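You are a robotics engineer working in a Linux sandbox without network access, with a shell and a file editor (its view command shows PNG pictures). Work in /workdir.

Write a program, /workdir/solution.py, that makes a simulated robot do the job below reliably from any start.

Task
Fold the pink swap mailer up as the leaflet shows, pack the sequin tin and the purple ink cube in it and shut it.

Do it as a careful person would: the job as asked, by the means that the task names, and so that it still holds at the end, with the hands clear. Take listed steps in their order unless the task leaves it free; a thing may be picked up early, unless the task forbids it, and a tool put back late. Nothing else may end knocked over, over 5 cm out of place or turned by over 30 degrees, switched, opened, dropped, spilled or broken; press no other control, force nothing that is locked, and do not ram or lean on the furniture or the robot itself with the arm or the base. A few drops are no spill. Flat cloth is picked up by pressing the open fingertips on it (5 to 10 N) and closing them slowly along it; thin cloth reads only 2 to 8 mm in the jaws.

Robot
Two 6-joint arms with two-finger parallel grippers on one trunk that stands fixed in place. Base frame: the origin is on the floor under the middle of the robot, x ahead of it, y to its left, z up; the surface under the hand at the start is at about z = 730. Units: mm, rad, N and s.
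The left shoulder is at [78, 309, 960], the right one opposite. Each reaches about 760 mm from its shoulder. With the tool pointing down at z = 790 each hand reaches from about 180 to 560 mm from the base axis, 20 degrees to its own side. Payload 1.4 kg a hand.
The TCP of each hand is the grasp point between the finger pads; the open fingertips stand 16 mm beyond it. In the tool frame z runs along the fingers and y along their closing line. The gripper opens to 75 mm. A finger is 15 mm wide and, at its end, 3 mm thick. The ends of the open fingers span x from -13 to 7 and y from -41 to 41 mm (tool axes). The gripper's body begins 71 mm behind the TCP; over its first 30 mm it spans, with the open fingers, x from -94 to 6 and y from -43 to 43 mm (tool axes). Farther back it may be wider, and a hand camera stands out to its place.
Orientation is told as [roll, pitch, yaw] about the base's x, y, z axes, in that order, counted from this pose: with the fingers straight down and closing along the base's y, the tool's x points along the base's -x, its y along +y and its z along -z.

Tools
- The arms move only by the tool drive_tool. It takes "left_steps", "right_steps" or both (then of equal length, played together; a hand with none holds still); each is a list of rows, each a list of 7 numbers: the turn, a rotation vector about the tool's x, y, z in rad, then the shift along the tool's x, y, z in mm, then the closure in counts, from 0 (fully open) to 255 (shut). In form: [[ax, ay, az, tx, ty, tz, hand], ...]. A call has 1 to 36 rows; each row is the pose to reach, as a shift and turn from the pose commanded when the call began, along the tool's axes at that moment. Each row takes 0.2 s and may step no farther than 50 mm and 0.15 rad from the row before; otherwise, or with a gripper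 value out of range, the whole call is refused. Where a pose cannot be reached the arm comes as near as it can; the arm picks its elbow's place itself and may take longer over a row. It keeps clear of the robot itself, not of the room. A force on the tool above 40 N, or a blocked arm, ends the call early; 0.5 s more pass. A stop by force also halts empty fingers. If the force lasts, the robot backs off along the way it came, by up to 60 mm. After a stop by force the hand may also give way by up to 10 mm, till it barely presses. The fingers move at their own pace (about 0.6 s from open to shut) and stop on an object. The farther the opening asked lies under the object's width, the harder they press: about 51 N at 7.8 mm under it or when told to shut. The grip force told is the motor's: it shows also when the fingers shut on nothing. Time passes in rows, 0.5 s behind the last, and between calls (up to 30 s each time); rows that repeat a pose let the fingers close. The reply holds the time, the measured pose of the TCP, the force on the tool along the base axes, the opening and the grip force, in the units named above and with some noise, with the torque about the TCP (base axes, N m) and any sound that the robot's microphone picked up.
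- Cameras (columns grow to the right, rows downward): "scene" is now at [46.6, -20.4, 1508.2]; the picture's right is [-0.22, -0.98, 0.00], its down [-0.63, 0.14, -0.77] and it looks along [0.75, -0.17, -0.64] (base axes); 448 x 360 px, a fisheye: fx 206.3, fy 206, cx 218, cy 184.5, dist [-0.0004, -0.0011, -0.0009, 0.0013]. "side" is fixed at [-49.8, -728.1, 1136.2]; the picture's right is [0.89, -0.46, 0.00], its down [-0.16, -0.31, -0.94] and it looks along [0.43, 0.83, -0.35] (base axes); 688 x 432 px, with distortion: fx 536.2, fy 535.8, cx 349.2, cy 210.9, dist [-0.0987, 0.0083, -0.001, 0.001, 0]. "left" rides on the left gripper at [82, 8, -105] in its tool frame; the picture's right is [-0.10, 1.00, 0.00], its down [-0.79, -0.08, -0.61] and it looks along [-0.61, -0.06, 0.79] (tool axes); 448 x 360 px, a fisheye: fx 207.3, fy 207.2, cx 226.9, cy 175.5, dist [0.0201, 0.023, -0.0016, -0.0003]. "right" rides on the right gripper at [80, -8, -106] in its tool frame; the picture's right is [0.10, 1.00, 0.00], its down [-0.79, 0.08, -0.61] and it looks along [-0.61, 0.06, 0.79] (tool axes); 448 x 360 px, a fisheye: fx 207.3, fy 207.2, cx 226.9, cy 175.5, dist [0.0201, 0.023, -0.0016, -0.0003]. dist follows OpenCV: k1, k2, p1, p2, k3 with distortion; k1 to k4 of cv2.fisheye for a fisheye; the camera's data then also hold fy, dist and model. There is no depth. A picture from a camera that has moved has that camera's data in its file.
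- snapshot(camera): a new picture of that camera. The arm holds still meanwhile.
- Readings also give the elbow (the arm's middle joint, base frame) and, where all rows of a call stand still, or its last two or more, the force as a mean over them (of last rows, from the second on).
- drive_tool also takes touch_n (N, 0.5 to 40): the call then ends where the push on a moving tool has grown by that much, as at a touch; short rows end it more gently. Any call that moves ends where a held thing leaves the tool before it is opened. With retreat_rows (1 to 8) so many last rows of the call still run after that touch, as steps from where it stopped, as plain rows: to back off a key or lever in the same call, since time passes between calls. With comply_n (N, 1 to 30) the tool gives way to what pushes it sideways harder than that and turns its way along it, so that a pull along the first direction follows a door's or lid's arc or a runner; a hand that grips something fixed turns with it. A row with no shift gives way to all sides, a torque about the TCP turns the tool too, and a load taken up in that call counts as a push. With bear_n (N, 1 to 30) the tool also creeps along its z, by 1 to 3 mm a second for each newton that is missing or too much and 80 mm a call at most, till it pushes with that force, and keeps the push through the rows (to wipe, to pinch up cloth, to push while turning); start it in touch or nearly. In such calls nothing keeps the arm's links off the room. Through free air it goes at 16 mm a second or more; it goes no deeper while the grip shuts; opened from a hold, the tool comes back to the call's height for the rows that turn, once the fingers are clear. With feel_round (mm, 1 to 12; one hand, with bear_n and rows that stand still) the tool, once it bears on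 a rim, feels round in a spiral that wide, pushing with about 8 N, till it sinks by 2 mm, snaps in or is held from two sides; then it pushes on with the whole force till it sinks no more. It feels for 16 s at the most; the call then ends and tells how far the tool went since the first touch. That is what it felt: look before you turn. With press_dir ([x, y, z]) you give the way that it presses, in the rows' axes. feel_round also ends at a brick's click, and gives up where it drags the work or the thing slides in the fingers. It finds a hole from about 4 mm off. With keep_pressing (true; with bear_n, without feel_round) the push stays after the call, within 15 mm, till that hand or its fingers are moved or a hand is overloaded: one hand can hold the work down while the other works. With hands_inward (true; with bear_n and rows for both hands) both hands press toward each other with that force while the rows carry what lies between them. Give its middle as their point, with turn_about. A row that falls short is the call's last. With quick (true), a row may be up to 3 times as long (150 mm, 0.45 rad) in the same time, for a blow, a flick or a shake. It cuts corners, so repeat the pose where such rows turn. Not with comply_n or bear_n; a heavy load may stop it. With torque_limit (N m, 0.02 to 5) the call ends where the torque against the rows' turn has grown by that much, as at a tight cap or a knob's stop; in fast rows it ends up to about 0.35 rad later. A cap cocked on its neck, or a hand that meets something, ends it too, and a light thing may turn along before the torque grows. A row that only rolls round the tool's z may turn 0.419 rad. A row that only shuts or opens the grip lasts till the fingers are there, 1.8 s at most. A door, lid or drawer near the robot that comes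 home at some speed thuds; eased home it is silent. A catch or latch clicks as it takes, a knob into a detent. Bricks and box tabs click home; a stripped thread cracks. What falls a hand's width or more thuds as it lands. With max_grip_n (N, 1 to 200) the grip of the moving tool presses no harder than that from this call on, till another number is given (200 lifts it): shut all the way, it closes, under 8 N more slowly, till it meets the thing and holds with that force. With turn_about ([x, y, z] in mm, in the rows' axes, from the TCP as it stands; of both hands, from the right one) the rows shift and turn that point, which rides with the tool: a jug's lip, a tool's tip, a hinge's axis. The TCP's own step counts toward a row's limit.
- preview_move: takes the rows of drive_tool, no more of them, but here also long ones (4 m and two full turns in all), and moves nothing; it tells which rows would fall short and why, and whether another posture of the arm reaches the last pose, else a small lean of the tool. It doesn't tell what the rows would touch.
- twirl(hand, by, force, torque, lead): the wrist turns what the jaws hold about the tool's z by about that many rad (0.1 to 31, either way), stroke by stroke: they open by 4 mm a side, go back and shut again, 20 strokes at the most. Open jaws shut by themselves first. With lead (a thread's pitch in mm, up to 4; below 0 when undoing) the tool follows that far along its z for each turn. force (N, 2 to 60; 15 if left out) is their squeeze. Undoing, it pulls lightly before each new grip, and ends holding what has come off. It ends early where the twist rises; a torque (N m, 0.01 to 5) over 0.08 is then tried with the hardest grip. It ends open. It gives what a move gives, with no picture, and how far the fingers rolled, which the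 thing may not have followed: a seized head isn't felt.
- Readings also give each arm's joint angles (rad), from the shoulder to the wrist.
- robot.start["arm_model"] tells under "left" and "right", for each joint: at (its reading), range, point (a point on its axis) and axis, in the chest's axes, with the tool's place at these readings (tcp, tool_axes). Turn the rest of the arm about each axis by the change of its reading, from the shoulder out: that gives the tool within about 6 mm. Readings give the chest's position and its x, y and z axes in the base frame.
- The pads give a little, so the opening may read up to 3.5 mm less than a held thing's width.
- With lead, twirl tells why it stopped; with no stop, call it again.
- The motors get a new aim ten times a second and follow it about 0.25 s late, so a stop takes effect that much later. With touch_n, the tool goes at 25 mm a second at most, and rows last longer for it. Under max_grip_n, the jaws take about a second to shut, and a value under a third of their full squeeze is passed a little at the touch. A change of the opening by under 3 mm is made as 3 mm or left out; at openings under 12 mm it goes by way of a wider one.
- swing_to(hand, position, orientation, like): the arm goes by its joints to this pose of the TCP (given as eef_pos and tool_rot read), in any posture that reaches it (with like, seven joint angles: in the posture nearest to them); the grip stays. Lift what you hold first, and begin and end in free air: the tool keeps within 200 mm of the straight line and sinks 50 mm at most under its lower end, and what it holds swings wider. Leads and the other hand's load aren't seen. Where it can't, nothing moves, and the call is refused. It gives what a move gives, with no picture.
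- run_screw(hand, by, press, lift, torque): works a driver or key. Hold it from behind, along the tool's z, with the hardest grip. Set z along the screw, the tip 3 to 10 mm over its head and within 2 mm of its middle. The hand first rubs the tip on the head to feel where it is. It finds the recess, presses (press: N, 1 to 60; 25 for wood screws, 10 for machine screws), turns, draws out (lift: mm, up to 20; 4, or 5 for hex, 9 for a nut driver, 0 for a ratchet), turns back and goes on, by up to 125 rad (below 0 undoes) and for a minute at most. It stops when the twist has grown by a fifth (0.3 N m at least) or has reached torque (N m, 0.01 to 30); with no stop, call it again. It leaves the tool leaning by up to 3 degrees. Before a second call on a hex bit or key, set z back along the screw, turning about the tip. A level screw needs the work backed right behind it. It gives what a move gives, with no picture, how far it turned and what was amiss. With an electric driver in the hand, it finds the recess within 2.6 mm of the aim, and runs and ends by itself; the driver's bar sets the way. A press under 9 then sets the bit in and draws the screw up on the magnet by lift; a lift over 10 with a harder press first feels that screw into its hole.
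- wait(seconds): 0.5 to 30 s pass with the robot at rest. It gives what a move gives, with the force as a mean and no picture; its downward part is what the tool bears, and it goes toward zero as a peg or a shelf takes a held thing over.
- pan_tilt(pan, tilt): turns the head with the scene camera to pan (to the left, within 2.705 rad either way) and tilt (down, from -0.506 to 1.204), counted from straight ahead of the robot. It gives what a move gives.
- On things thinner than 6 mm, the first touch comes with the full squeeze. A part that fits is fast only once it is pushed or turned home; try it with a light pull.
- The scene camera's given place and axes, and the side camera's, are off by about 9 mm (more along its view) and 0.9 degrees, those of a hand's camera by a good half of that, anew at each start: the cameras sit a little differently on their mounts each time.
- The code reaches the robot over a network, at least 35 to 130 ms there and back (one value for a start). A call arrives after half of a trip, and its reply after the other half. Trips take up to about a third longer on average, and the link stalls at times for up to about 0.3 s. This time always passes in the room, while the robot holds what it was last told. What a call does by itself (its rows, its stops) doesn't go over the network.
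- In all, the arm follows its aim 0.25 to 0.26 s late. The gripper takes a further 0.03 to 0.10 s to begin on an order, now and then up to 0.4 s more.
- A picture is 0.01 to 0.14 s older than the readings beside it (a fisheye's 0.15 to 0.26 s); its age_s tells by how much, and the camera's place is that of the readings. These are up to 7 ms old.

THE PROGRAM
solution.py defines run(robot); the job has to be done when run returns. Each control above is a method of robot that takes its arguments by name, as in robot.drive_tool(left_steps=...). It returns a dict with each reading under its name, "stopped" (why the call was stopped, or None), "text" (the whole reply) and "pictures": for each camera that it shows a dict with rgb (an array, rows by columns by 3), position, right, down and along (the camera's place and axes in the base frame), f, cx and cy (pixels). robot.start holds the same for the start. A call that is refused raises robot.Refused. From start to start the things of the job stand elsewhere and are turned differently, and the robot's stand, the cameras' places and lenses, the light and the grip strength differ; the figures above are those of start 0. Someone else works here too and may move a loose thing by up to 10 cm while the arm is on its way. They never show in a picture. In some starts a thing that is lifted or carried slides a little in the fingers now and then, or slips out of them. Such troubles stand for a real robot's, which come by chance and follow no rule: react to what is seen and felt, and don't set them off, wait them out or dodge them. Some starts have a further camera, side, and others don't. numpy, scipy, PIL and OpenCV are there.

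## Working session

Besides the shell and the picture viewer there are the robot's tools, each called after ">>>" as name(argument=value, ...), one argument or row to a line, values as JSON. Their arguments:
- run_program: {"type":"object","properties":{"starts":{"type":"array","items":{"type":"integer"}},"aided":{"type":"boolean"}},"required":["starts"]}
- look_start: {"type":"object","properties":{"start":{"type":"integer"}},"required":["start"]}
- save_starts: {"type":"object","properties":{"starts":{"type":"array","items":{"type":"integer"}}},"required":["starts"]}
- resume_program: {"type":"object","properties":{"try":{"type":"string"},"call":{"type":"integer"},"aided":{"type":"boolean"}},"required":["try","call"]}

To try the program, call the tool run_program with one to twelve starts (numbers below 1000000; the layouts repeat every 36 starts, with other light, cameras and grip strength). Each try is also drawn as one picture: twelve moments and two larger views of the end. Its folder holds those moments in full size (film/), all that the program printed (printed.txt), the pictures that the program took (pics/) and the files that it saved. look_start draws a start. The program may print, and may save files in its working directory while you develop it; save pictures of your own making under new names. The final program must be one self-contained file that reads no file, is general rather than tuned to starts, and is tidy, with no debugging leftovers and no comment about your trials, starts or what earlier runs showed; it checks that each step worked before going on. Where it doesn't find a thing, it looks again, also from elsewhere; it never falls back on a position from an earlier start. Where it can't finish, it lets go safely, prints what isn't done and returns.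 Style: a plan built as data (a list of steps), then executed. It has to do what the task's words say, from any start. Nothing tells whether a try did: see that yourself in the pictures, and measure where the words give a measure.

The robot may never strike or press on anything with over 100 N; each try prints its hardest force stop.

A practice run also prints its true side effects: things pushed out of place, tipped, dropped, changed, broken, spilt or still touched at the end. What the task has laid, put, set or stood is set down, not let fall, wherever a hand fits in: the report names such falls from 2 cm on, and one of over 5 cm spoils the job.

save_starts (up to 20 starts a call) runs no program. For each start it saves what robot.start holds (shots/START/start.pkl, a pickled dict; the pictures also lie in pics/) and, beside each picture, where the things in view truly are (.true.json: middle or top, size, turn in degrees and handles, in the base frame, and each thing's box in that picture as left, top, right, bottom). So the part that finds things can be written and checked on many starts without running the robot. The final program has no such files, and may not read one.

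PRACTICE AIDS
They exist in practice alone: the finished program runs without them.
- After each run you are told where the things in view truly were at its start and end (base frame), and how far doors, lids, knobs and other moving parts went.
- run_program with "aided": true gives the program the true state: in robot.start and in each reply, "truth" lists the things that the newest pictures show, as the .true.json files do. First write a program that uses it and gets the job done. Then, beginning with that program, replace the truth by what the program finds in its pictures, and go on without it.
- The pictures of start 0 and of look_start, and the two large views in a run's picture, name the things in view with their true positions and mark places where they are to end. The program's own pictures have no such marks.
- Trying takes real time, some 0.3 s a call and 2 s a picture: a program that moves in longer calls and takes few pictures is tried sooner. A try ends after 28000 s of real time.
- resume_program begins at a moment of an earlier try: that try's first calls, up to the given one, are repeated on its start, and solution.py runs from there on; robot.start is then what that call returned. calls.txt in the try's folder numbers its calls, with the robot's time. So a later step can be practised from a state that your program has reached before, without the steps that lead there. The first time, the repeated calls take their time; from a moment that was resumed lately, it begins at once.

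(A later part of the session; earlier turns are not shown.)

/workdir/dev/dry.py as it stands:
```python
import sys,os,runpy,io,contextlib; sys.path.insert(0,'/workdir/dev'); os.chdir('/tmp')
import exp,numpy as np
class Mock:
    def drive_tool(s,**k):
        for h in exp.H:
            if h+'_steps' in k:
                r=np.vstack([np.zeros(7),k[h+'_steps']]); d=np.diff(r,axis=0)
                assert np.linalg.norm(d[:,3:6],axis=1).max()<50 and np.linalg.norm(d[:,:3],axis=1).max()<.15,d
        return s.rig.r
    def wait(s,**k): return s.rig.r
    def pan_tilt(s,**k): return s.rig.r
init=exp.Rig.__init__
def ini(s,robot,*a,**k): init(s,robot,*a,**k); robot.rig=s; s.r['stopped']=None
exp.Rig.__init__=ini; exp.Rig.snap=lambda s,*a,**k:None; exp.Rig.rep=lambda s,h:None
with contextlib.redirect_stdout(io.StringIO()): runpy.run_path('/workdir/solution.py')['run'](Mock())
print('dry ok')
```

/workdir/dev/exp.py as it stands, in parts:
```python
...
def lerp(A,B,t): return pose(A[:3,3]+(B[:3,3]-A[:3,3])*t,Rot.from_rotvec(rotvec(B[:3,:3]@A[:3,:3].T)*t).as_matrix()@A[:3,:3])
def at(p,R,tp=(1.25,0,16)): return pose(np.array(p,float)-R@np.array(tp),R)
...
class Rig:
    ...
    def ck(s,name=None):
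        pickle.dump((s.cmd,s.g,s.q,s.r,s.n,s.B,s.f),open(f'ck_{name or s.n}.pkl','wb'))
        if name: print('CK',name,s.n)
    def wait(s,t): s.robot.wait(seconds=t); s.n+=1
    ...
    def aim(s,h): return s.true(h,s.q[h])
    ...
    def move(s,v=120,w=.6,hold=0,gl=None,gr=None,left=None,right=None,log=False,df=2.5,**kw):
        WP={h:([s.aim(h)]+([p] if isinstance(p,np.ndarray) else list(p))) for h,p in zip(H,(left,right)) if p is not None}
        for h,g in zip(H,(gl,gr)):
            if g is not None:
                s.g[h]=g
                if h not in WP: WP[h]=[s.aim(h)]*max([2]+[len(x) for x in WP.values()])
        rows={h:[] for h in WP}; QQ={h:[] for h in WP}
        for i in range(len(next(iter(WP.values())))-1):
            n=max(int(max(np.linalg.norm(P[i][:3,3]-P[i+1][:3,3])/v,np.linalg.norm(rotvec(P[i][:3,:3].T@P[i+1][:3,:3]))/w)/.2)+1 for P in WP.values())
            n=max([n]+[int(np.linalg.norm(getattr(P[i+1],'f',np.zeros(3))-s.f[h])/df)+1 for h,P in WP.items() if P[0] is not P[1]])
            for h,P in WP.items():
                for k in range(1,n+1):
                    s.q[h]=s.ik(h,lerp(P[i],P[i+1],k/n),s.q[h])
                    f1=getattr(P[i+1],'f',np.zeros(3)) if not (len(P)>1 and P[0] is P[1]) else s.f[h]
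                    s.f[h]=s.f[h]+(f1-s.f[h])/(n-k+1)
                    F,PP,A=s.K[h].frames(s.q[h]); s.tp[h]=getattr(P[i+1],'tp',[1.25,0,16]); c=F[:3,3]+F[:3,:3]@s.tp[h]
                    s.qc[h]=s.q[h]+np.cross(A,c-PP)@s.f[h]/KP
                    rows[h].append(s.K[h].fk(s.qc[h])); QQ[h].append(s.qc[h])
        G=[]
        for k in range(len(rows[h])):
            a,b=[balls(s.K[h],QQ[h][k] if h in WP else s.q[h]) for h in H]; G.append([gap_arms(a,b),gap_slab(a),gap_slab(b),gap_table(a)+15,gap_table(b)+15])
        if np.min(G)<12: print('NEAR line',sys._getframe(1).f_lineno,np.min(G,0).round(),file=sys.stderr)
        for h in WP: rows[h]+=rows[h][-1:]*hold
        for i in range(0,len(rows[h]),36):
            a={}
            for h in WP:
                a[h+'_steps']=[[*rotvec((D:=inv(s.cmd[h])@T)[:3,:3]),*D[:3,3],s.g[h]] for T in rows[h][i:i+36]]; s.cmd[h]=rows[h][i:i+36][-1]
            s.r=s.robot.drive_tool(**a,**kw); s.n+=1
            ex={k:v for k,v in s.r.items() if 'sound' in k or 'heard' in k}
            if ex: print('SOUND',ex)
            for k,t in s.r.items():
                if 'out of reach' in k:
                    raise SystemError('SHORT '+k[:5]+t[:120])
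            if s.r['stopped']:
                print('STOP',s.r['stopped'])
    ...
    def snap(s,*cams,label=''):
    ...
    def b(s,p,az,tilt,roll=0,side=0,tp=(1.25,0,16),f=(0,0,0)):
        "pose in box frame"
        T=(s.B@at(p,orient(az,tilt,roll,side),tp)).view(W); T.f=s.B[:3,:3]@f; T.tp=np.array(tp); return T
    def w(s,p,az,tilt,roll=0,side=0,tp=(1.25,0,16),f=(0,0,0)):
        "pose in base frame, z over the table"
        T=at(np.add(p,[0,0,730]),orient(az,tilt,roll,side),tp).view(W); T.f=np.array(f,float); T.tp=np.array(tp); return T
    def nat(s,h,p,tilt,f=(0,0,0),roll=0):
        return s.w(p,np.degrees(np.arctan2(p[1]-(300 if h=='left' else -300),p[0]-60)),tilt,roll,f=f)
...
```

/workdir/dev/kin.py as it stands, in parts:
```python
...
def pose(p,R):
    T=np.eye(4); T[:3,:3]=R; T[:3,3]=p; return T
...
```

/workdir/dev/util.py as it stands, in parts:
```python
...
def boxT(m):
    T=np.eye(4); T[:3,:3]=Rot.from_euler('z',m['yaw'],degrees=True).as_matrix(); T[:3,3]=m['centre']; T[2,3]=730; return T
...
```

View /workdir/dev/sheet.jpg

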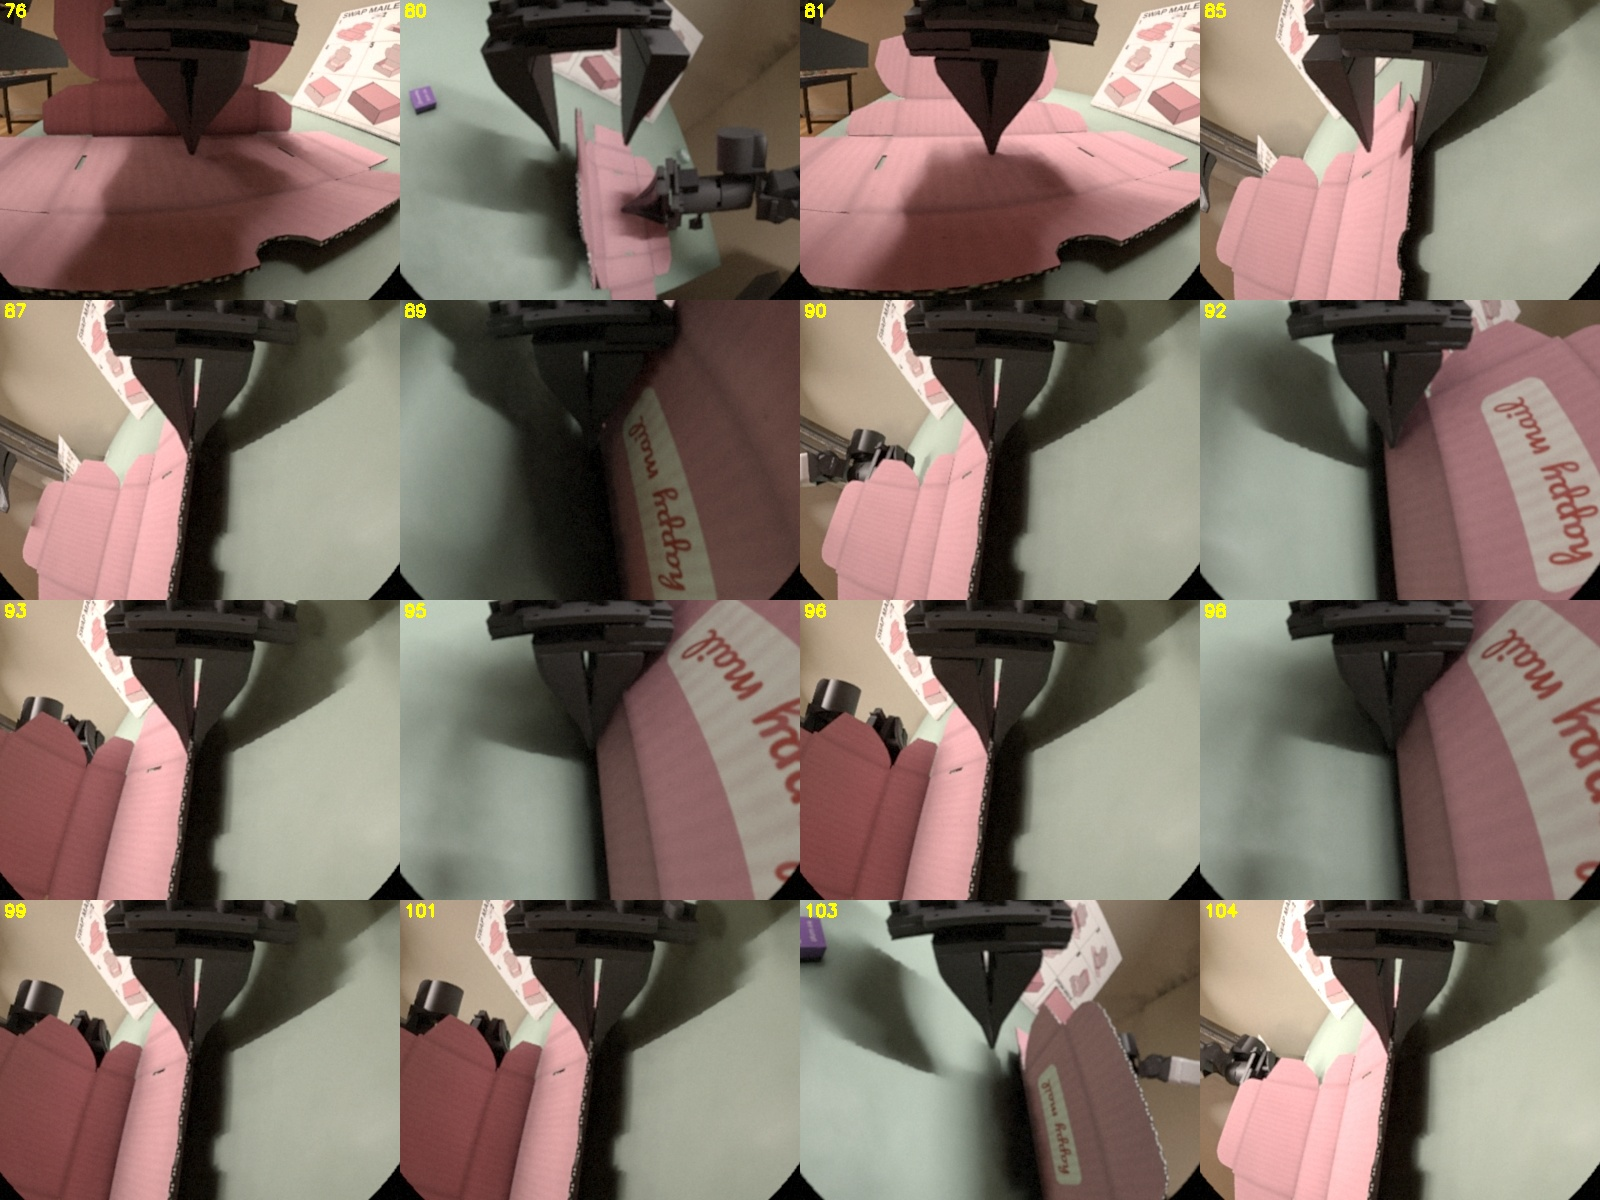

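```bash
cd /workdir
cat > solution.py <<'E'
import sys; sys.path.insert(0,'/workdir/dev')
from exp import *
cs=lambda a:np.array((np.cos(np.radians(a)),np.sin(np.radians(a))))
def run(robot):
    R=Rig(robot,8,('037_start8',81))
    Q=lambda x,y,z,f=0:R.b([x,y,z],70,38,f=(0,0,-f))
    Q2=lambda x,y,z,f=0,g=0:R.b([x,y,z],90,52,-90,f=(0,g,-f))
    def S(w,r=38,off=3,lean=45,k=1):
        c,s=cs(w); F=k*(20+.75*w)/r; return R.b([58,51+r*c+off*s,r*s-off*c+1],-90,lean,90,f=(0,-F*s,F*c))
    R.move(right=[Q(0,10,3),Q(0,0,40),Q2(64,-40,20),Q2(64,-40,3),Q2(64,-40,3,12)],log=True); R.move(gl=255)
    R.move(left=[R.b([58,230,120],-90,55,90),R.b([58,215,20],-90,58,90),S(25,r=55,lean=58,k=0)]); R.snap('left','right')
    B=R.B
    for ws in ((45,60,80,95),(110,125),(137,),(145,)):
        R.move(left=[S(w,lean=np.interp(w,[60,130],[58,35])) for w in ws],log=True); R.snap('left','right'); R.B=B
    R.wait(20); R.snap('right'); R.B=B
    R.move(left=[S(120,k=.3),S(90,k=0),S(70,r=70,k=0,lean=55),R.b([58,200,60],-90,50,90)]); R.snap('left','right'); R.ck('over')
E
python3 dev/dry.py
```

```text
dry okNEAR line 10 [146. 197.  99. 234.  -0.]
```

>>> resume_program(
  try="037_start8",
  call=81,
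  aided=true,
)

```text
start 8: the program ran to its end; ended at 171 s after 22 calls; force stops 0; side effects: swap box is still touched; picture: runs/038_start8/film.png
truly, at the start (base frame, mm): pink swap mailer middle [347.0, 42.0, 731.0], turned -96.0 degrees; sequin tin middle [397.0, -184.0, 739.0], turned -117.0 degrees; pink swap mailer inside top [351.0, 42.0, 732.0], turned -96.0 degrees; purple ink cube middle [545.0, 195.0, 739.0], turned 31.0 degrees; pink swap mailer right inner wall middle [331.0, -114.0, 731.0], turned to -0.0 degrees (shut 90.0, open 0.0); pink swap mailer right wall top middle [334.0, -88.0, 731.0], turned to -0.0 degrees (shut 90.0, open 0.0); pink swap mailer right outer wall middle [336.0, -62.0, 731.0], turned to -0.0 degrees (shut 90.0, open 0.0); pink swap mailer left inner wall middle [363.0, 198.0, 731.0], turned to -0.0 degrees (shut 90.0, open 0.0); pink swap mailer left wall top middle [360.0, 173.0, 731.0], turned to -0.0 degrees (shut 90.0, open 0.0); pink swap mailer right front ear middle [264.0, -50.0, 731.0], turned to -0.0 degrees (shut 90.0, open 0.0); pink swap mailer left outer wall middle [357.0, 147.0, 731.0], turned to -0.0 degrees (shut 90.0, open 0.0); pink swap mailer left front ear middle [284.0, 149.0, 731.0], turned to -0.0 degrees (shut 90.0, open 0.0); pink swap mailer right back ear middle [410.0, -65.0, 731.0], turned to 0.0 degrees (shut 90.0, open 0.0); pink swap mailer left back ear middle [430.0, 134.0, 731.0], turned to 0.0 degrees (shut 90.0, open 0.0); pink swap mailer front wall middle [273.0, 50.0, 731.0], turned to 0.0 degrees (shut 90.0, open 0.0); pink swap mailer right lid wing middle [488.0, -63.0, 731.0], turned to 0.0 degrees (shut 90.0, open 0.0)
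truly, at the end (base frame, mm): pink swap mailer middle [394.0, -12.0, 731.0], turned 0.0 degrees; sequin tin middle [561.0, -282.0, 739.0], turned -117.0 degrees; pink swap mailer inside top [394.0, -8.0, 732.0], turned 0.0 degrees; purple ink cube middle [499.0, 342.0, 739.0], turned 42.0 degrees; pink swap mailer right front ear middle [494.0, -85.0, 738.0], turned to 0.1 degrees (shut 90.0, open 0.0); pink swap mailer right outer wall middle [499.0, -12.0, 731.0], turned to 0.2 degrees (shut 90.0, open 0.0); pink swap mailer front wall middle [394.0, -85.0, 738.0], turned to 16.9 degrees (shut 90.0, open 0.0); pink swap mailer right inner wall middle [551.0, -12.0, 731.0], turned to 0.1 degrees (shut 90.0, open 0.0); pink swap mailer right back ear middle [495.0, 42.0, 753.0], turned to -1.3 degrees (shut 90.0, open 0.0); pink swap mailer back wall middle [394.0, 42.0, 755.0], turned to 82.6 degrees (shut 90.0, open 0.0); pink swap mailer right lid wing middle [484.0, 37.0, 830.0], turned to 0.3 degrees (shut 90.0, open 0.0); pink swap mailer lid middle [394.0, 38.0, 828.0], turned to 16.3 degrees (shut 90.0, open 0.0); pink swap mailer left front ear middle [293.0, -84.0, 738.0], turned to 0.1 degrees (shut 90.0, open 0.0); pink swap mailer left outer wall middle [289.0, -11.0, 731.0], turned to 0.2 degrees (shut 90.0, open 0.0); pink swap mailer tuck flap middle [394.0, 28.0, 898.0], turned to -1.7 degrees (shut 90.0, open 0.0); pink swap mailer left back ear middle [294.0, 43.0, 753.0], turned to -1.3 degrees (shut 90.0, open 0.0)
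truly, parts that move: pink swap mailer right inner wall turns from 90 (shut) to 0 (open) degrees: -0 at the start, -0 to 0.1 on the way, 0.1 at the end; pink swap mailer right wall top turns from 90 (shut) to 0 (open) degrees: -0 at the start, -0 to -0 on the way, -0 at the end; pink swap mailer right outer wall turns from 90 (shut) to 0 (open) degrees: -0 at the start, -0 to 0.5 on the way, 0.2 at the end; pink swap mailer left inner wall turns from 90 (shut) to 0 (open) degrees: -0 at the start, -0 to -0 on the way, -0 at the end; pink swap mailer left wall top turns from 90 (shut) to 0 (open) degrees: -0 at the start, -0 to -0 on the way, 0 at the end; pink swap mailer right front ear turns from 90 (shut) to 0 (open) degrees: -0 at the start, -0 to 0.1 on the way, 0.1 at the end; pink swap mailer left outer wall turns from 90 (shut) to 0 (open) degrees: -0 at the start, -0 to 0.7 on the way, 0.2 at the end; pink swap mailer left front ear turns from 90 (shut) to 0 (open) degrees: -0 at the start, -0 to 0.1 on the way, 0.1 at the end
NEAR line 10 [146. 197.  99. 234.  -0.]
  r aim [ 64. -40.   3.] dev [-0.7 -2.5 -5.1] [-1.1  0.1 -0.2] F [ 1.  -0.9 12.5] gap 0.0
86  ([394.0, -12.0, 731.0], 0.0, 0) BW=34 FW=16 L=18 TF=-1
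  l aim [58.  50.7 39.1] dev [-2.1  0.8 -2.3] [-0.3  0.2 -0.1] F [-1.8  2.2 -1.1] gap 0.0
89  ([394.0, -12.0, 731.0], 0.0, 0) BW=92 FW=16 L=18 TF=-1
  l aim [58.  31.7 33.8] dev [-0.8  2.3 -1.3] [ 0.5 -0.3 -0.3] F [-1.9  1.9  1.2] gap 0.0
92  ([394.0, -12.0, 731.0], 0.0, 0) BW=120 FW=16 L=18 TF=-1
  l aim [58.  25.3 29.1] dev [-0.7  1.2 -1.1] [ 0.  -0.6 -0.2] F [1.8 1.1 0. ] gap 0.0
95  ([394.0, -12.0, 731.0], 0.0, 0) BW=134 FW=16 L=18 TF=-1
  l aim [58.  21.6 25.3] dev [-1.2  2.5  0.2] [ 0.2 -0.1 -0.3] F [-2.2  2.5  2.7] gap 0.0
98  ([394.0, -12.0, 731.0], 0.0, 0) BW=137 FW=16 L=13 LBE=-1 RBE=-1 TF=-1
100  ([394.0, -12.0, 731.0], 0.0, 0) BW=137 FW=16 L=13 LBE=-1 RBE=-1 TF=-1
103  ([394.0, -12.0, 731.0], 0.0, 0) BW=82 FW=16 L=16 LBE=-1 RBE=-1 TF=-1
CK over 103
```

View /workdir/dev/sheet.jpg

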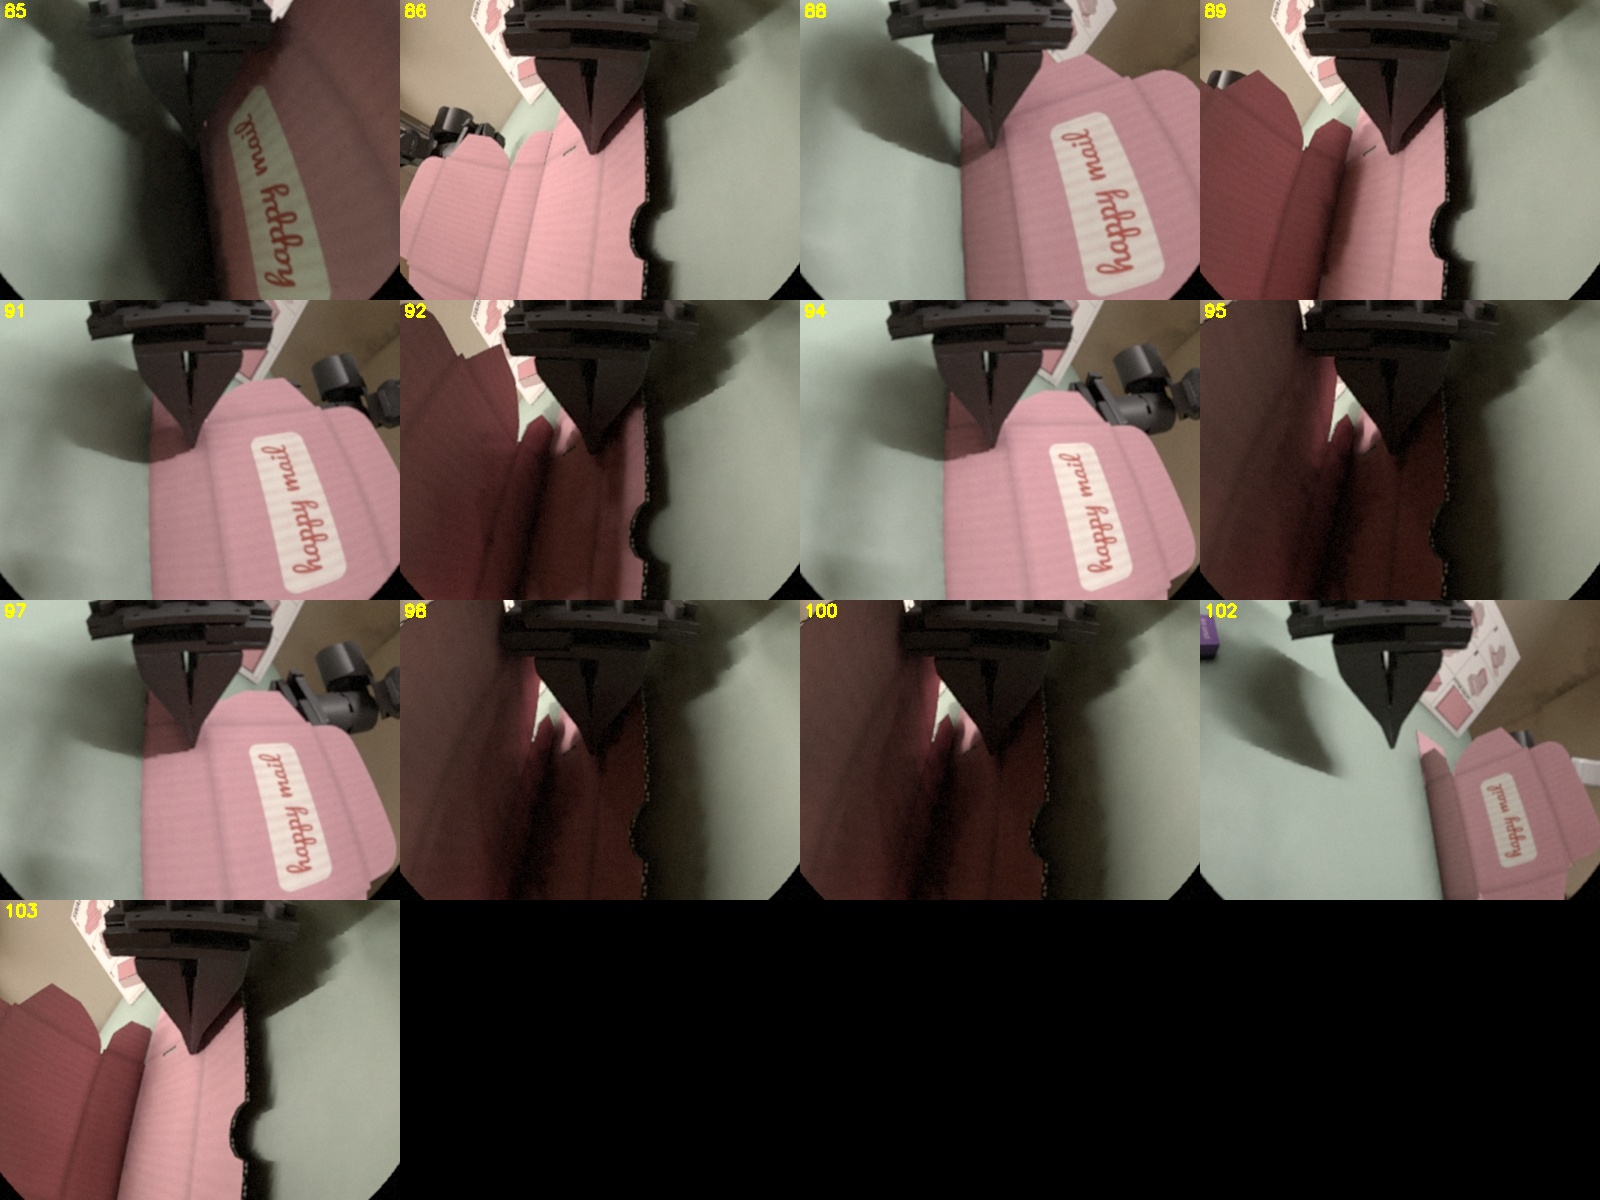

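```bash
cd /workdir
python3 - <<'E'
s=open('dev/exp.py').read()
s=s.replace("rows={h:[] for h in WP}; QQ=","GG={h:[] for h in WP}; rows={h:[] for h in WP}; QQ=")
s=s.replace("QQ[h].append(s.qc[h])","QQ[h].append(s.qc[h])\n                    if getattr(P[i+1],'gap',None) is not None: s.g[h]+=(255*(1-P[i+1].gap/75)-s.g[h])/(n-k+1)\n                    GG[h].append(int(round(s.g[h])))")
s=s.replace("rows[h]+=rows[h][-1:]*hold","rows[h]+=rows[h][-1:]*hold; GG[h]+=GG[h][-1:]*hold")
s=s.replace("*D[:3,3],s.g[h]] for T in rows[h][i:i+36]]","*D[:3,3],g] for T,g in zip(rows[h][i:i+36],GG[h][i:])]")
s=s.replace("    def w(s,p,az","""    def o(s,p,y,z,tp=(1.25,0,16),f=(0,0,0),gap=None):
        "box frame, closing axis y and finger direction z"
        z=np.array(z,float); z/=np.linalg.norm(z); y=y-z*(z@y); y/=np.linalg.norm(y)
        T=(s.B@at(p,np.c_[np.cross(y,z),y,z],tp)).view(W); T.f=s.B[:3,:3]@f; T.tp=np.array(tp); T.gap=gap; return T
    def w(s,p,az""")
open('dev/exp.py','w').write(s)
E
cat > solution.py <<'E'
import sys; sys.path.insert(0,'/workdir/dev')
from exp import *
cs=lambda a:np.array((np.cos(np.radians(a)),np.sin(np.radians(a))))
def run(robot):
    R=Rig(robot,8,('038_start8',103))
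    Q2=lambda x,y,z,f=0,g=0:R.b([x,y,z],90,52,-90,f=(0,g,-f))
    def F(w,r,off=0,x=68,lean=None,f=(0,0,0)):
        c,s=cs(w); return R.b([x,-51-r*c,r*s+1],90,90-w if lean is None else lean,-90,tp=(1.25,off,16),f=f)
    R.move(left=R.nat('left',[330,300,150],15))
    R.move(right=[Q2(64,-40,3),Q2(64,-50,40),F(25,80,-15,lean=55)]); R.move(gr=153)
    R.move(right=[F(2,58,-15,lean=55),F(4,33,-15,lean=55)],v=40)
    R.move(right=[F(35,24)],gr=255,hold=3,v=30)
    R.move(right=[F(w,24) for w in (55,75,95,110)],hold=15); R.snap('right')
    P=[F(80,24)]; B0=R.B; B1=boxT(dict(yaw=-90,centre=[440,0,0]))
    for t in np.linspace(0,1,7): R.B=lerp(B0,B1,t); P.append(F(80-20*t,24))
    R.move(right=P,log=True); R.snap('right','left')
    R.move(gr=100,hold=2); T=R.aim('right'); R.move(right=[T@pose([0,0,-50],np.eye(3)),R.nat('right',[350,-200,120],20)]); R.snap('right','left')
    def Hd(w,r,x=-60,al=35,gap=None,dz=0):
        c,s=cs(w); u=np.array([0,-c,s]); return R.o([x,-51-r*c,r*s+1+dz],np.array([0,s,c]),-u*cs(al)[0]+[cs(al)[1],0,0],gap=gap)
    R.move(left=[Hd(62,80,gap=40),Hd(62,24)]); R.snap('left')
    R.move(gl=255,hold=3); R.move(left=[Hd(75,24),Hd(89,24)],log=True); R.snap('left','right'); R.ck('B')
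E
python3 dev/dry.py
```

```text
NEAR line 10 [378. 121. 172. 238.   8.]
Traceback (most recent call last):
  File "/workdir/dev/dry.py", line 15, in <module>
    with contextlib.redirect_stdout(io.StringIO()): runpy.run_path('/workdir/solution.py')['run'](Mock())
                                                    ~~~~~~~~~~~~~~~~~~~~~~~~~~~~~~~~~~~~~~~~~~~~~^^^^^^^^
  File "/workdir/solution.py", line 13, in run
    R.move(right=[F(w,24) for w in (55,75,95,110)],hold=15); R.snap('right')
    ~~~~~~^^^^^^^^^^^^^^^^^^^^^^^^^^^^^^^^^^^^^^^^^^^^^^^^^
  File "/workdir/dev/exp.py", line 50, in move
    s.q[h]=s.ik(h,lerp(P[i],P[i+1],k/n),s.q[h])
           ~~~~^^^^^^^^^^^^^^^^^^^^^^^^^^^^^^^^
  File "/workdir/dev/exp.py", line 36, in ik
    if e>.5: raise RuntimeError(f'no ik {h} {T[:3,3]} {q} {e}')
             ^^^^^^^^^^^^^^^^^^^^^^^^^^^^^^^^^^^^^^^^^^^^^^^^^^
RuntimeError: no ik right [463.25 -52.72 769.34] [0.58 1.6  0.03 1.54 1.78 0.6 ] 3.4907676198568827
```

```bash
cd /workdir && python3 - <<'E'
s=open('solution.py').read()
s=s.replace("(55,75,95,110)],hold=15); R.snap('right')","(55,75)])")
s=s.replace("for t in np.linspace(0,1,7): R.B=lerp(B0,B1,t); P.append(F(80-20*t,24))","for t,w in zip((.15,.3,.45,.6,.6,.6,.8,1),(80,85,95,110,120,95,75,60)): R.B=lerp(B0,B1,t); P.append(F(w,24,f=(0,0,-1)))")
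open('solution.py','w').write(s)
E
python3 dev/dry.py
```

```text
NEAR line 10 [378. 121. 172. 238.   8.]
Traceback (most recent call last):
  File "/workdir/dev/dry.py", line 15, in <module>
    with contextlib.redirect_stdout(io.StringIO()): runpy.run_path('/workdir/solution.py')['run'](Mock())
                                                    ~~~~~~~~~~~~~~~~~~~~~~~~~~~~~~~~~~~~~~~~~~~~~^^^^^^^^
  File "/workdir/solution.py", line 16, in run
    R.move(right=P,log=True); R.snap('right','left')
    ~~~~~~^^^^^^^^^^^^^^^^^^
  File "/workdir/dev/exp.py", line 50, in move
    s.q[h]=s.ik(h,lerp(P[i],P[i+1],k/n),s.q[h])
           ~~~~^^^^^^^^^^^^^^^^^^^^^^^^^^^^^^^^
  File "/workdir/dev/exp.py", line 36, in ik
    if e>.5: raise RuntimeError(f'no ik {h} {T[:3,3]} {q} {e}')
             ^^^^^^^^^^^^^^^^^^^^^^^^^^^^^^^^^^^^^^^^^^^^^^^^^^
RuntimeError: no ik right [434.67 -80.9  767.11] [0.46 1.49 0.26 1.54 1.64 1.42] 54.95427819891428
```

```bash
cd /workdir && sed -i 's/(80,85,95,110,120,95,75,60)/(90,90,90,90,90,90,90,90)/; s/R.move(right=P,log=True);/R.move(right=P,log=True,hold=20); R.move(right=[F(70,24),F(55,24)]);/; s/Hd(62/Hd(56/g' solution.py && python3 dev/dry.py
```

```text
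NEAR line 10 [378. 121. 172. 238.   8.]
Traceback (most recent call last):
  File "/workdir/dev/dry.py", line 15, in <module>
    with contextlib.redirect_stdout(io.StringIO()): runpy.run_path('/workdir/solution.py')['run'](Mock())
                                                    ~~~~~~~~~~~~~~~~~~~~~~~~~~~~~~~~~~~~~~~~~~~~~^^^^^^^^
  File "/workdir/solution.py", line 16, in run
    R.move(right=P,log=True,hold=20); R.move(right=[F(70,24),F(55,24)]); R.snap('right','left')
    ~~~~~~^^^^^^^^^^^^^^^^^^^^^^^^^^
  File "/workdir/dev/exp.py", line 50, in move
    s.q[h]=s.ik(h,lerp(P[i],P[i+1],k/n),s.q[h])
           ~~~~^^^^^^^^^^^^^^^^^^^^^^^^^^^^^^^^
  File "/workdir/dev/exp.py", line 36, in ik
    if e>.5: raise RuntimeError(f'no ik {h} {T[:3,3]} {q} {e}')
             ^^^^^^^^^^^^^^^^^^^^^^^^^^^^^^^^^^^^^^^^^^^^^^^^^^
RuntimeError: no ik right [389.   -69.25 771.  ] [0.53 0.64 1.85 0.63 1.57 2.06] 7.740059117604892
```

```bash
cd /workdir && sed -i 's/yaw=-90,centre=\[440,0,0\]/yaw=-78,centre=[440,0,0]/; s/R.move(left=\[Hd(75,24),Hd(89,24)\],log=True)/R.move(left=[Hd(75,24)]); R.B=boxT(dict(yaw=-90,centre=[440,0,0])); R.move(left=[Hd(89,24)],log=True)/' solution.py && python3 dev/dry.py
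```

```text
dry okNEAR line 10 [378. 121. 172. 238.   8.]
```

>>> resume_program(
  try="038_start8",
  call=103,
  aided=true,
)

```text
start 8: the program ran to its end; ended at 207 s after 22 calls; force stops 0; side effects: swap box front is still touched; picture: runs/039_start8/film.png
truly, at the start (base frame, mm): pink swap mailer middle [347.0, 42.0, 731.0], turned -96.0 degrees; sequin tin middle [397.0, -184.0, 739.0], turned -117.0 degrees; pink swap mailer inside top [351.0, 42.0, 732.0], turned -96.0 degrees; purple ink cube middle [545.0, 195.0, 739.0], turned 31.0 degrees; pink swap mailer right inner wall middle [331.0, -114.0, 731.0], turned to -0.0 degrees (shut 90.0, open 0.0); pink swap mailer right wall top middle [334.0, -88.0, 731.0], turned to -0.0 degrees (shut 90.0, open 0.0); pink swap mailer right outer wall middle [336.0, -62.0, 731.0], turned to -0.0 degrees (shut 90.0, open 0.0); pink swap mailer left inner wall middle [363.0, 198.0, 731.0], turned to -0.0 degrees (shut 90.0, open 0.0); pink swap mailer left wall top middle [360.0, 173.0, 731.0], turned to -0.0 degrees (shut 90.0, open 0.0); pink swap mailer right front ear middle [264.0, -50.0, 731.0], turned to -0.0 degrees (shut 90.0, open 0.0); pink swap mailer left outer wall middle [357.0, 147.0, 731.0], turned to -0.0 degrees (shut 90.0, open 0.0); pink swap mailer left front ear middle [284.0, 149.0, 731.0], turned to -0.0 degrees (shut 90.0, open 0.0); pink swap mailer right back ear middle [410.0, -65.0, 731.0], turned to 0.0 degrees (shut 90.0, open 0.0); pink swap mailer left back ear middle [430.0, 134.0, 731.0], turned to 0.0 degrees (shut 90.0, open 0.0); pink swap mailer front wall middle [273.0, 50.0, 731.0], turned to 0.0 degrees (shut 90.0, open 0.0);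 pink swap mailer right lid wing middle [488.0, -63.0, 731.0], turned to 0.0 degrees (shut 90.0, open 0.0)
truly, at the end (base frame, mm): pink swap mailer middle [443.0, -2.0, 732.0], turned -90.0 degrees; sequin tin middle [561.0, -282.0, 739.0], turned -117.0 degrees; pink swap mailer inside top [447.0, -2.0, 733.0], turned -90.0 degrees; purple ink cube middle [499.0, 342.0, 739.0], turned 42.0 degrees; pink swap mailer left front ear middle [392.0, 99.0, 753.0], turned to 0.1 degrees (shut 90.0, open 0.0); pink swap mailer front wall middle [391.0, -2.0, 755.0], turned to 87.3 degrees (shut 90.0, open 0.0); pink swap mailer left outer wall middle [444.0, 103.0, 731.0], turned to 0.5 degrees (shut 90.0, open 0.0); pink swap mailer left wall top middle [444.0, 129.0, 731.0], turned to 0.0 degrees (shut 90.0, open 0.0); pink swap mailer left inner wall middle [444.0, 155.0, 731.0], turned to -0.0 degrees (shut 90.0, open 0.0); pink swap mailer left back ear middle [500.0, 98.0, 753.0], turned to -1.3 degrees (shut 90.0, open 0.0); pink swap mailer left lid wing middle [502.0, 89.0, 829.0], turned to 0.0 degrees (shut 90.0, open 0.0); pink swap mailer back wall middle [500.0, -2.0, 755.0], turned to 76.9 degrees (shut 90.0, open 0.0); pink swap mailer lid middle [502.0, -1.0, 828.0], turned to 16.6 degrees (shut 90.0, open 0.0); pink swap mailer right front ear middle [391.0, -102.0, 755.0], turned to 0.3 degrees (shut 90.0, open 0.0); pink swap mailer right inner wall middle [443.0, -159.0, 734.0], turned to 0.0 degrees (shut 90.0, open 0.0); pink swap mailer right wall top middle [443.0, -133.0, 733.0], turned to -0.0 degrees (shut 90.0, open 0.0)
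truly, parts that move: pink swap mailer right inner wall turns from 90 (shut) to 0 (open) degrees: -0 at the start, -0 to 0.1 on the way, 0 at the end; pink swap mailer right wall top turns from 90 (shut) to 0 (open) degrees: -0 at the start, -0.1 to -0 on the way, -0 at the end; pink swap mailer right outer wall turns from 90 (shut) to 0 (open) degrees: -0 at the start, -0 to 1.2 on the way, 0.8 at the end; pink swap mailer left inner wall turns from 90 (shut) to 0 (open) degrees: -0 at the start, -0 to -0 on the way, -0 at the end; pink swap mailer left wall top turns from 90 (shut) to 0 (open) degrees: -0 at the start, -0 to -0 on the way, 0 at the end; pink swap mailer right front ear turns from 90 (shut) to 0 (open) degrees: -0 at the start, -0 to 0.3 on the way, 0.3 at the end; pink swap mailer left outer wall turns from 90 (shut) to 0 (open) degrees: -0 at the start, -0.1 to 0.7 on the way, 0.5 at the end; pink swap mailer left front ear turns from 90 (shut) to 0 (open) degrees: -0 at the start, -0 to 0.1 on the way, 0.1 at the end
NEAR line 10 [378. 121. 172. 238.   8.]
  r aim [ 68. -51.  25.] dev [-1.6 13.   5.3] [ 2.6  0.8 -0.3] F [0.1 1.1 3.5] gap 1.5
114  ([450.0, 0.0, 731.0], -78.0, 0) BW=78 FW=53 L=16 RBE=-1 ROW=1 TF=-1
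118  ([449.0, 0.0, 731.0], -78.0, 0) FW=49 RBE=-1 ROW=1 TF=-1
120  ([449.0, 0.0, 731.0], -78.0, 0) BW=78 FW=49 L=16 LBE=-1 ROW=1 TF=-1
  l aim [-60.  -51.4  25. ] dev [-0.6  2.1  2.1] [ 1.  -0.1  0.3] F [-0.4 -0.8  0.9] gap 1.5
125  ([443.0, -2.0, 732.0], -90.0, 0) BW=76 FW=87 L=16 LBE=-1
CK B 125
```

View /workdir/dev/sheet.jpg

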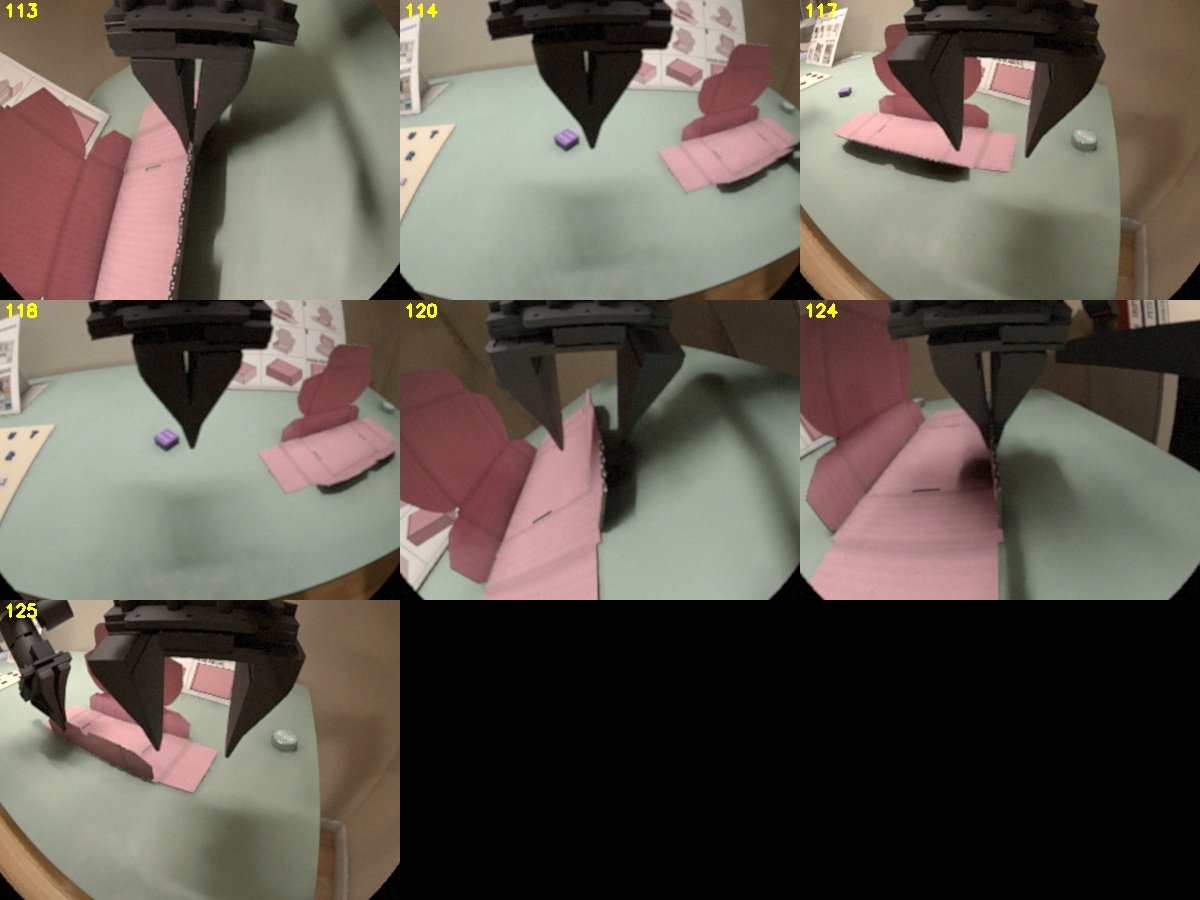

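```bash
cd /workdir
cat > dev/prim.py <<'E'
from exp import *
cs=lambda a:np.array((np.cos(np.radians(a)),np.sin(np.radians(a))))
def Hd(R,w,r,x=-60,al=35,gap=None,dz=0,f=(0,0,0)):
    c,s=cs(w); u=np.array([0,-c,s]); return R.o([x,-51-r*c,r*s+1+dz],np.array([0,s,c])*np.sign(al),-u*cs(al)[0]+[cs(al)[1],0,0],gap=gap,f=f)
def Ear(R,sx,sy,w,e,az,lean,r=36,h=17,off=3,k=1,roll=0):
    "sy=-1 front, +1 back"
    u=np.array([0,sy*cs(w)[0],cs(w)[1]]); n=np.array([0,-sy*cs(w)[1],cs(w)[0]]); x=np.array([sx,0,0]); c,s=cs(e)
    d=c*x+s*n; t=-s*x+c*n
    return R.b([78.5*sx,51*sy,1]+u*h+d*r-t*off,az if sx>0 else 180-az,lean,roll*sx,f=t*k*(20+.75*e)*.29/r)
def Side(R,sx,x,z,lam,gap,fin,tau=28,y=-12,f=(0,0)):
    "fin=+1 inner finger's tip at x,z; -1 outer"
    (cl,sl),(ct,st)=cs(lam),cs(tau)
    return R.o([sx*x,y,z],np.array([-cl,0,sl*sx]),[-sl*ct*sx,st,-cl*ct],tp=(5,fin*sx*gap/2,16),f=(sx*f[0],0,f[1]),gap=gap)
E
cat > solution.py <<'E'
import sys; sys.path.insert(0,'/workdir/dev')
from prim import *
def run(robot):
    R=Rig(robot,8,('039_start8',125))
    R.move(right=[R.b([120,-85,70],130,35)],gr=255)
    R.move(right=[Ear(R,1,-1,88,0,130,35,off=18,k=0)]+[Ear(R,1,-1,88,e,130+e*.42,35) for e in (0,30,60,90,120,150)],v=70,hold=15,log=True); R.snap('right','left')
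    R.move(right=[Ear(R,1,-1,88,e,180,35,k=0,off=6) for e in (120,90,60)]+[R.b([150,0,30],180,40),R.b([150,80,25],185,40)]); R.snap('right','left')
    R.move(right=[Ear(R,1,1,77,0,185,40,off=18,k=0)]+[Ear(R,1,1,77,e,np.interp(e,[0,60,150],[185,180,135]),40) for e in (0,30,60,90,120,150)],v=70,hold=15,log=True); R.snap('right','left')
    R.move(right=[Ear(R,1,1,77,e,150,40,k=0,off=6) for e in (120,90,60)]+[R.b([150,0,50],160,40)]); R.snap('right','left'); R.ck('ears')
    L0=R.aim('left'); L1=L0.copy(); L1[2,3]+=30; B=R.B
    S=lambda *a,**k:Side(R,1,*a,**k)
    R.move(left=[L1,L1],right=[S(215,50,50,0,0,tau=10),S(215,10,50,0,0,tau=10)])
    R.move(right=[S(200,5,50,0,0,tau=10),S(166,5,50,0,0,tau=10)]); R.snap('right','left'); R.B=B
    R.move(left=[L0],right=[S(165,22,50,0,0,tau=15)]); R.ck('under')
    R.move(right=[S(150,50,50,0,0,tau=20,f=(-.3,.3)),S(125,72,50,0,0,f=(-.5,.2)),S(100,78,50,20,1,f=(-.8,0)),S(75,68,50,45,1,f=(-.8,-.5))],v=70,log=True); R.snap('right','left'); R.B=B
    R.move(right=[S(82,35,50,45,-1,f=(-1.5,-.7))],v=50,log=True); R.snap('right','left'); R.B=B
    R.move(right=[S(82,35,25,42,-1,f=(-1.5,-1)),S(82,33,0,35,-1,f=(-1.5,-1))],v=50,log=True); R.snap('right','left'); R.B=B
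    R.move(right=[S(82,22,0,24,-1,f=(-1.5,-1)),S(82,16,0,14,-1,f=(-1.5,-.5))],v=30,log=True); R.snap('right','left'); R.B=B
    R.move(right=[S(78.5,16,0,0,-1,f=(-1.5,0))],hold=7,max_grip_n=20,log=True); R.snap('right','left'); R.B=B
    R.move(right=[S(78.5,16,0,50,0),S(78.5,80,0,50,0)],v=60); R.snap('right','left')
E
python3 dev/dry.py
```

```text
dry ok
```

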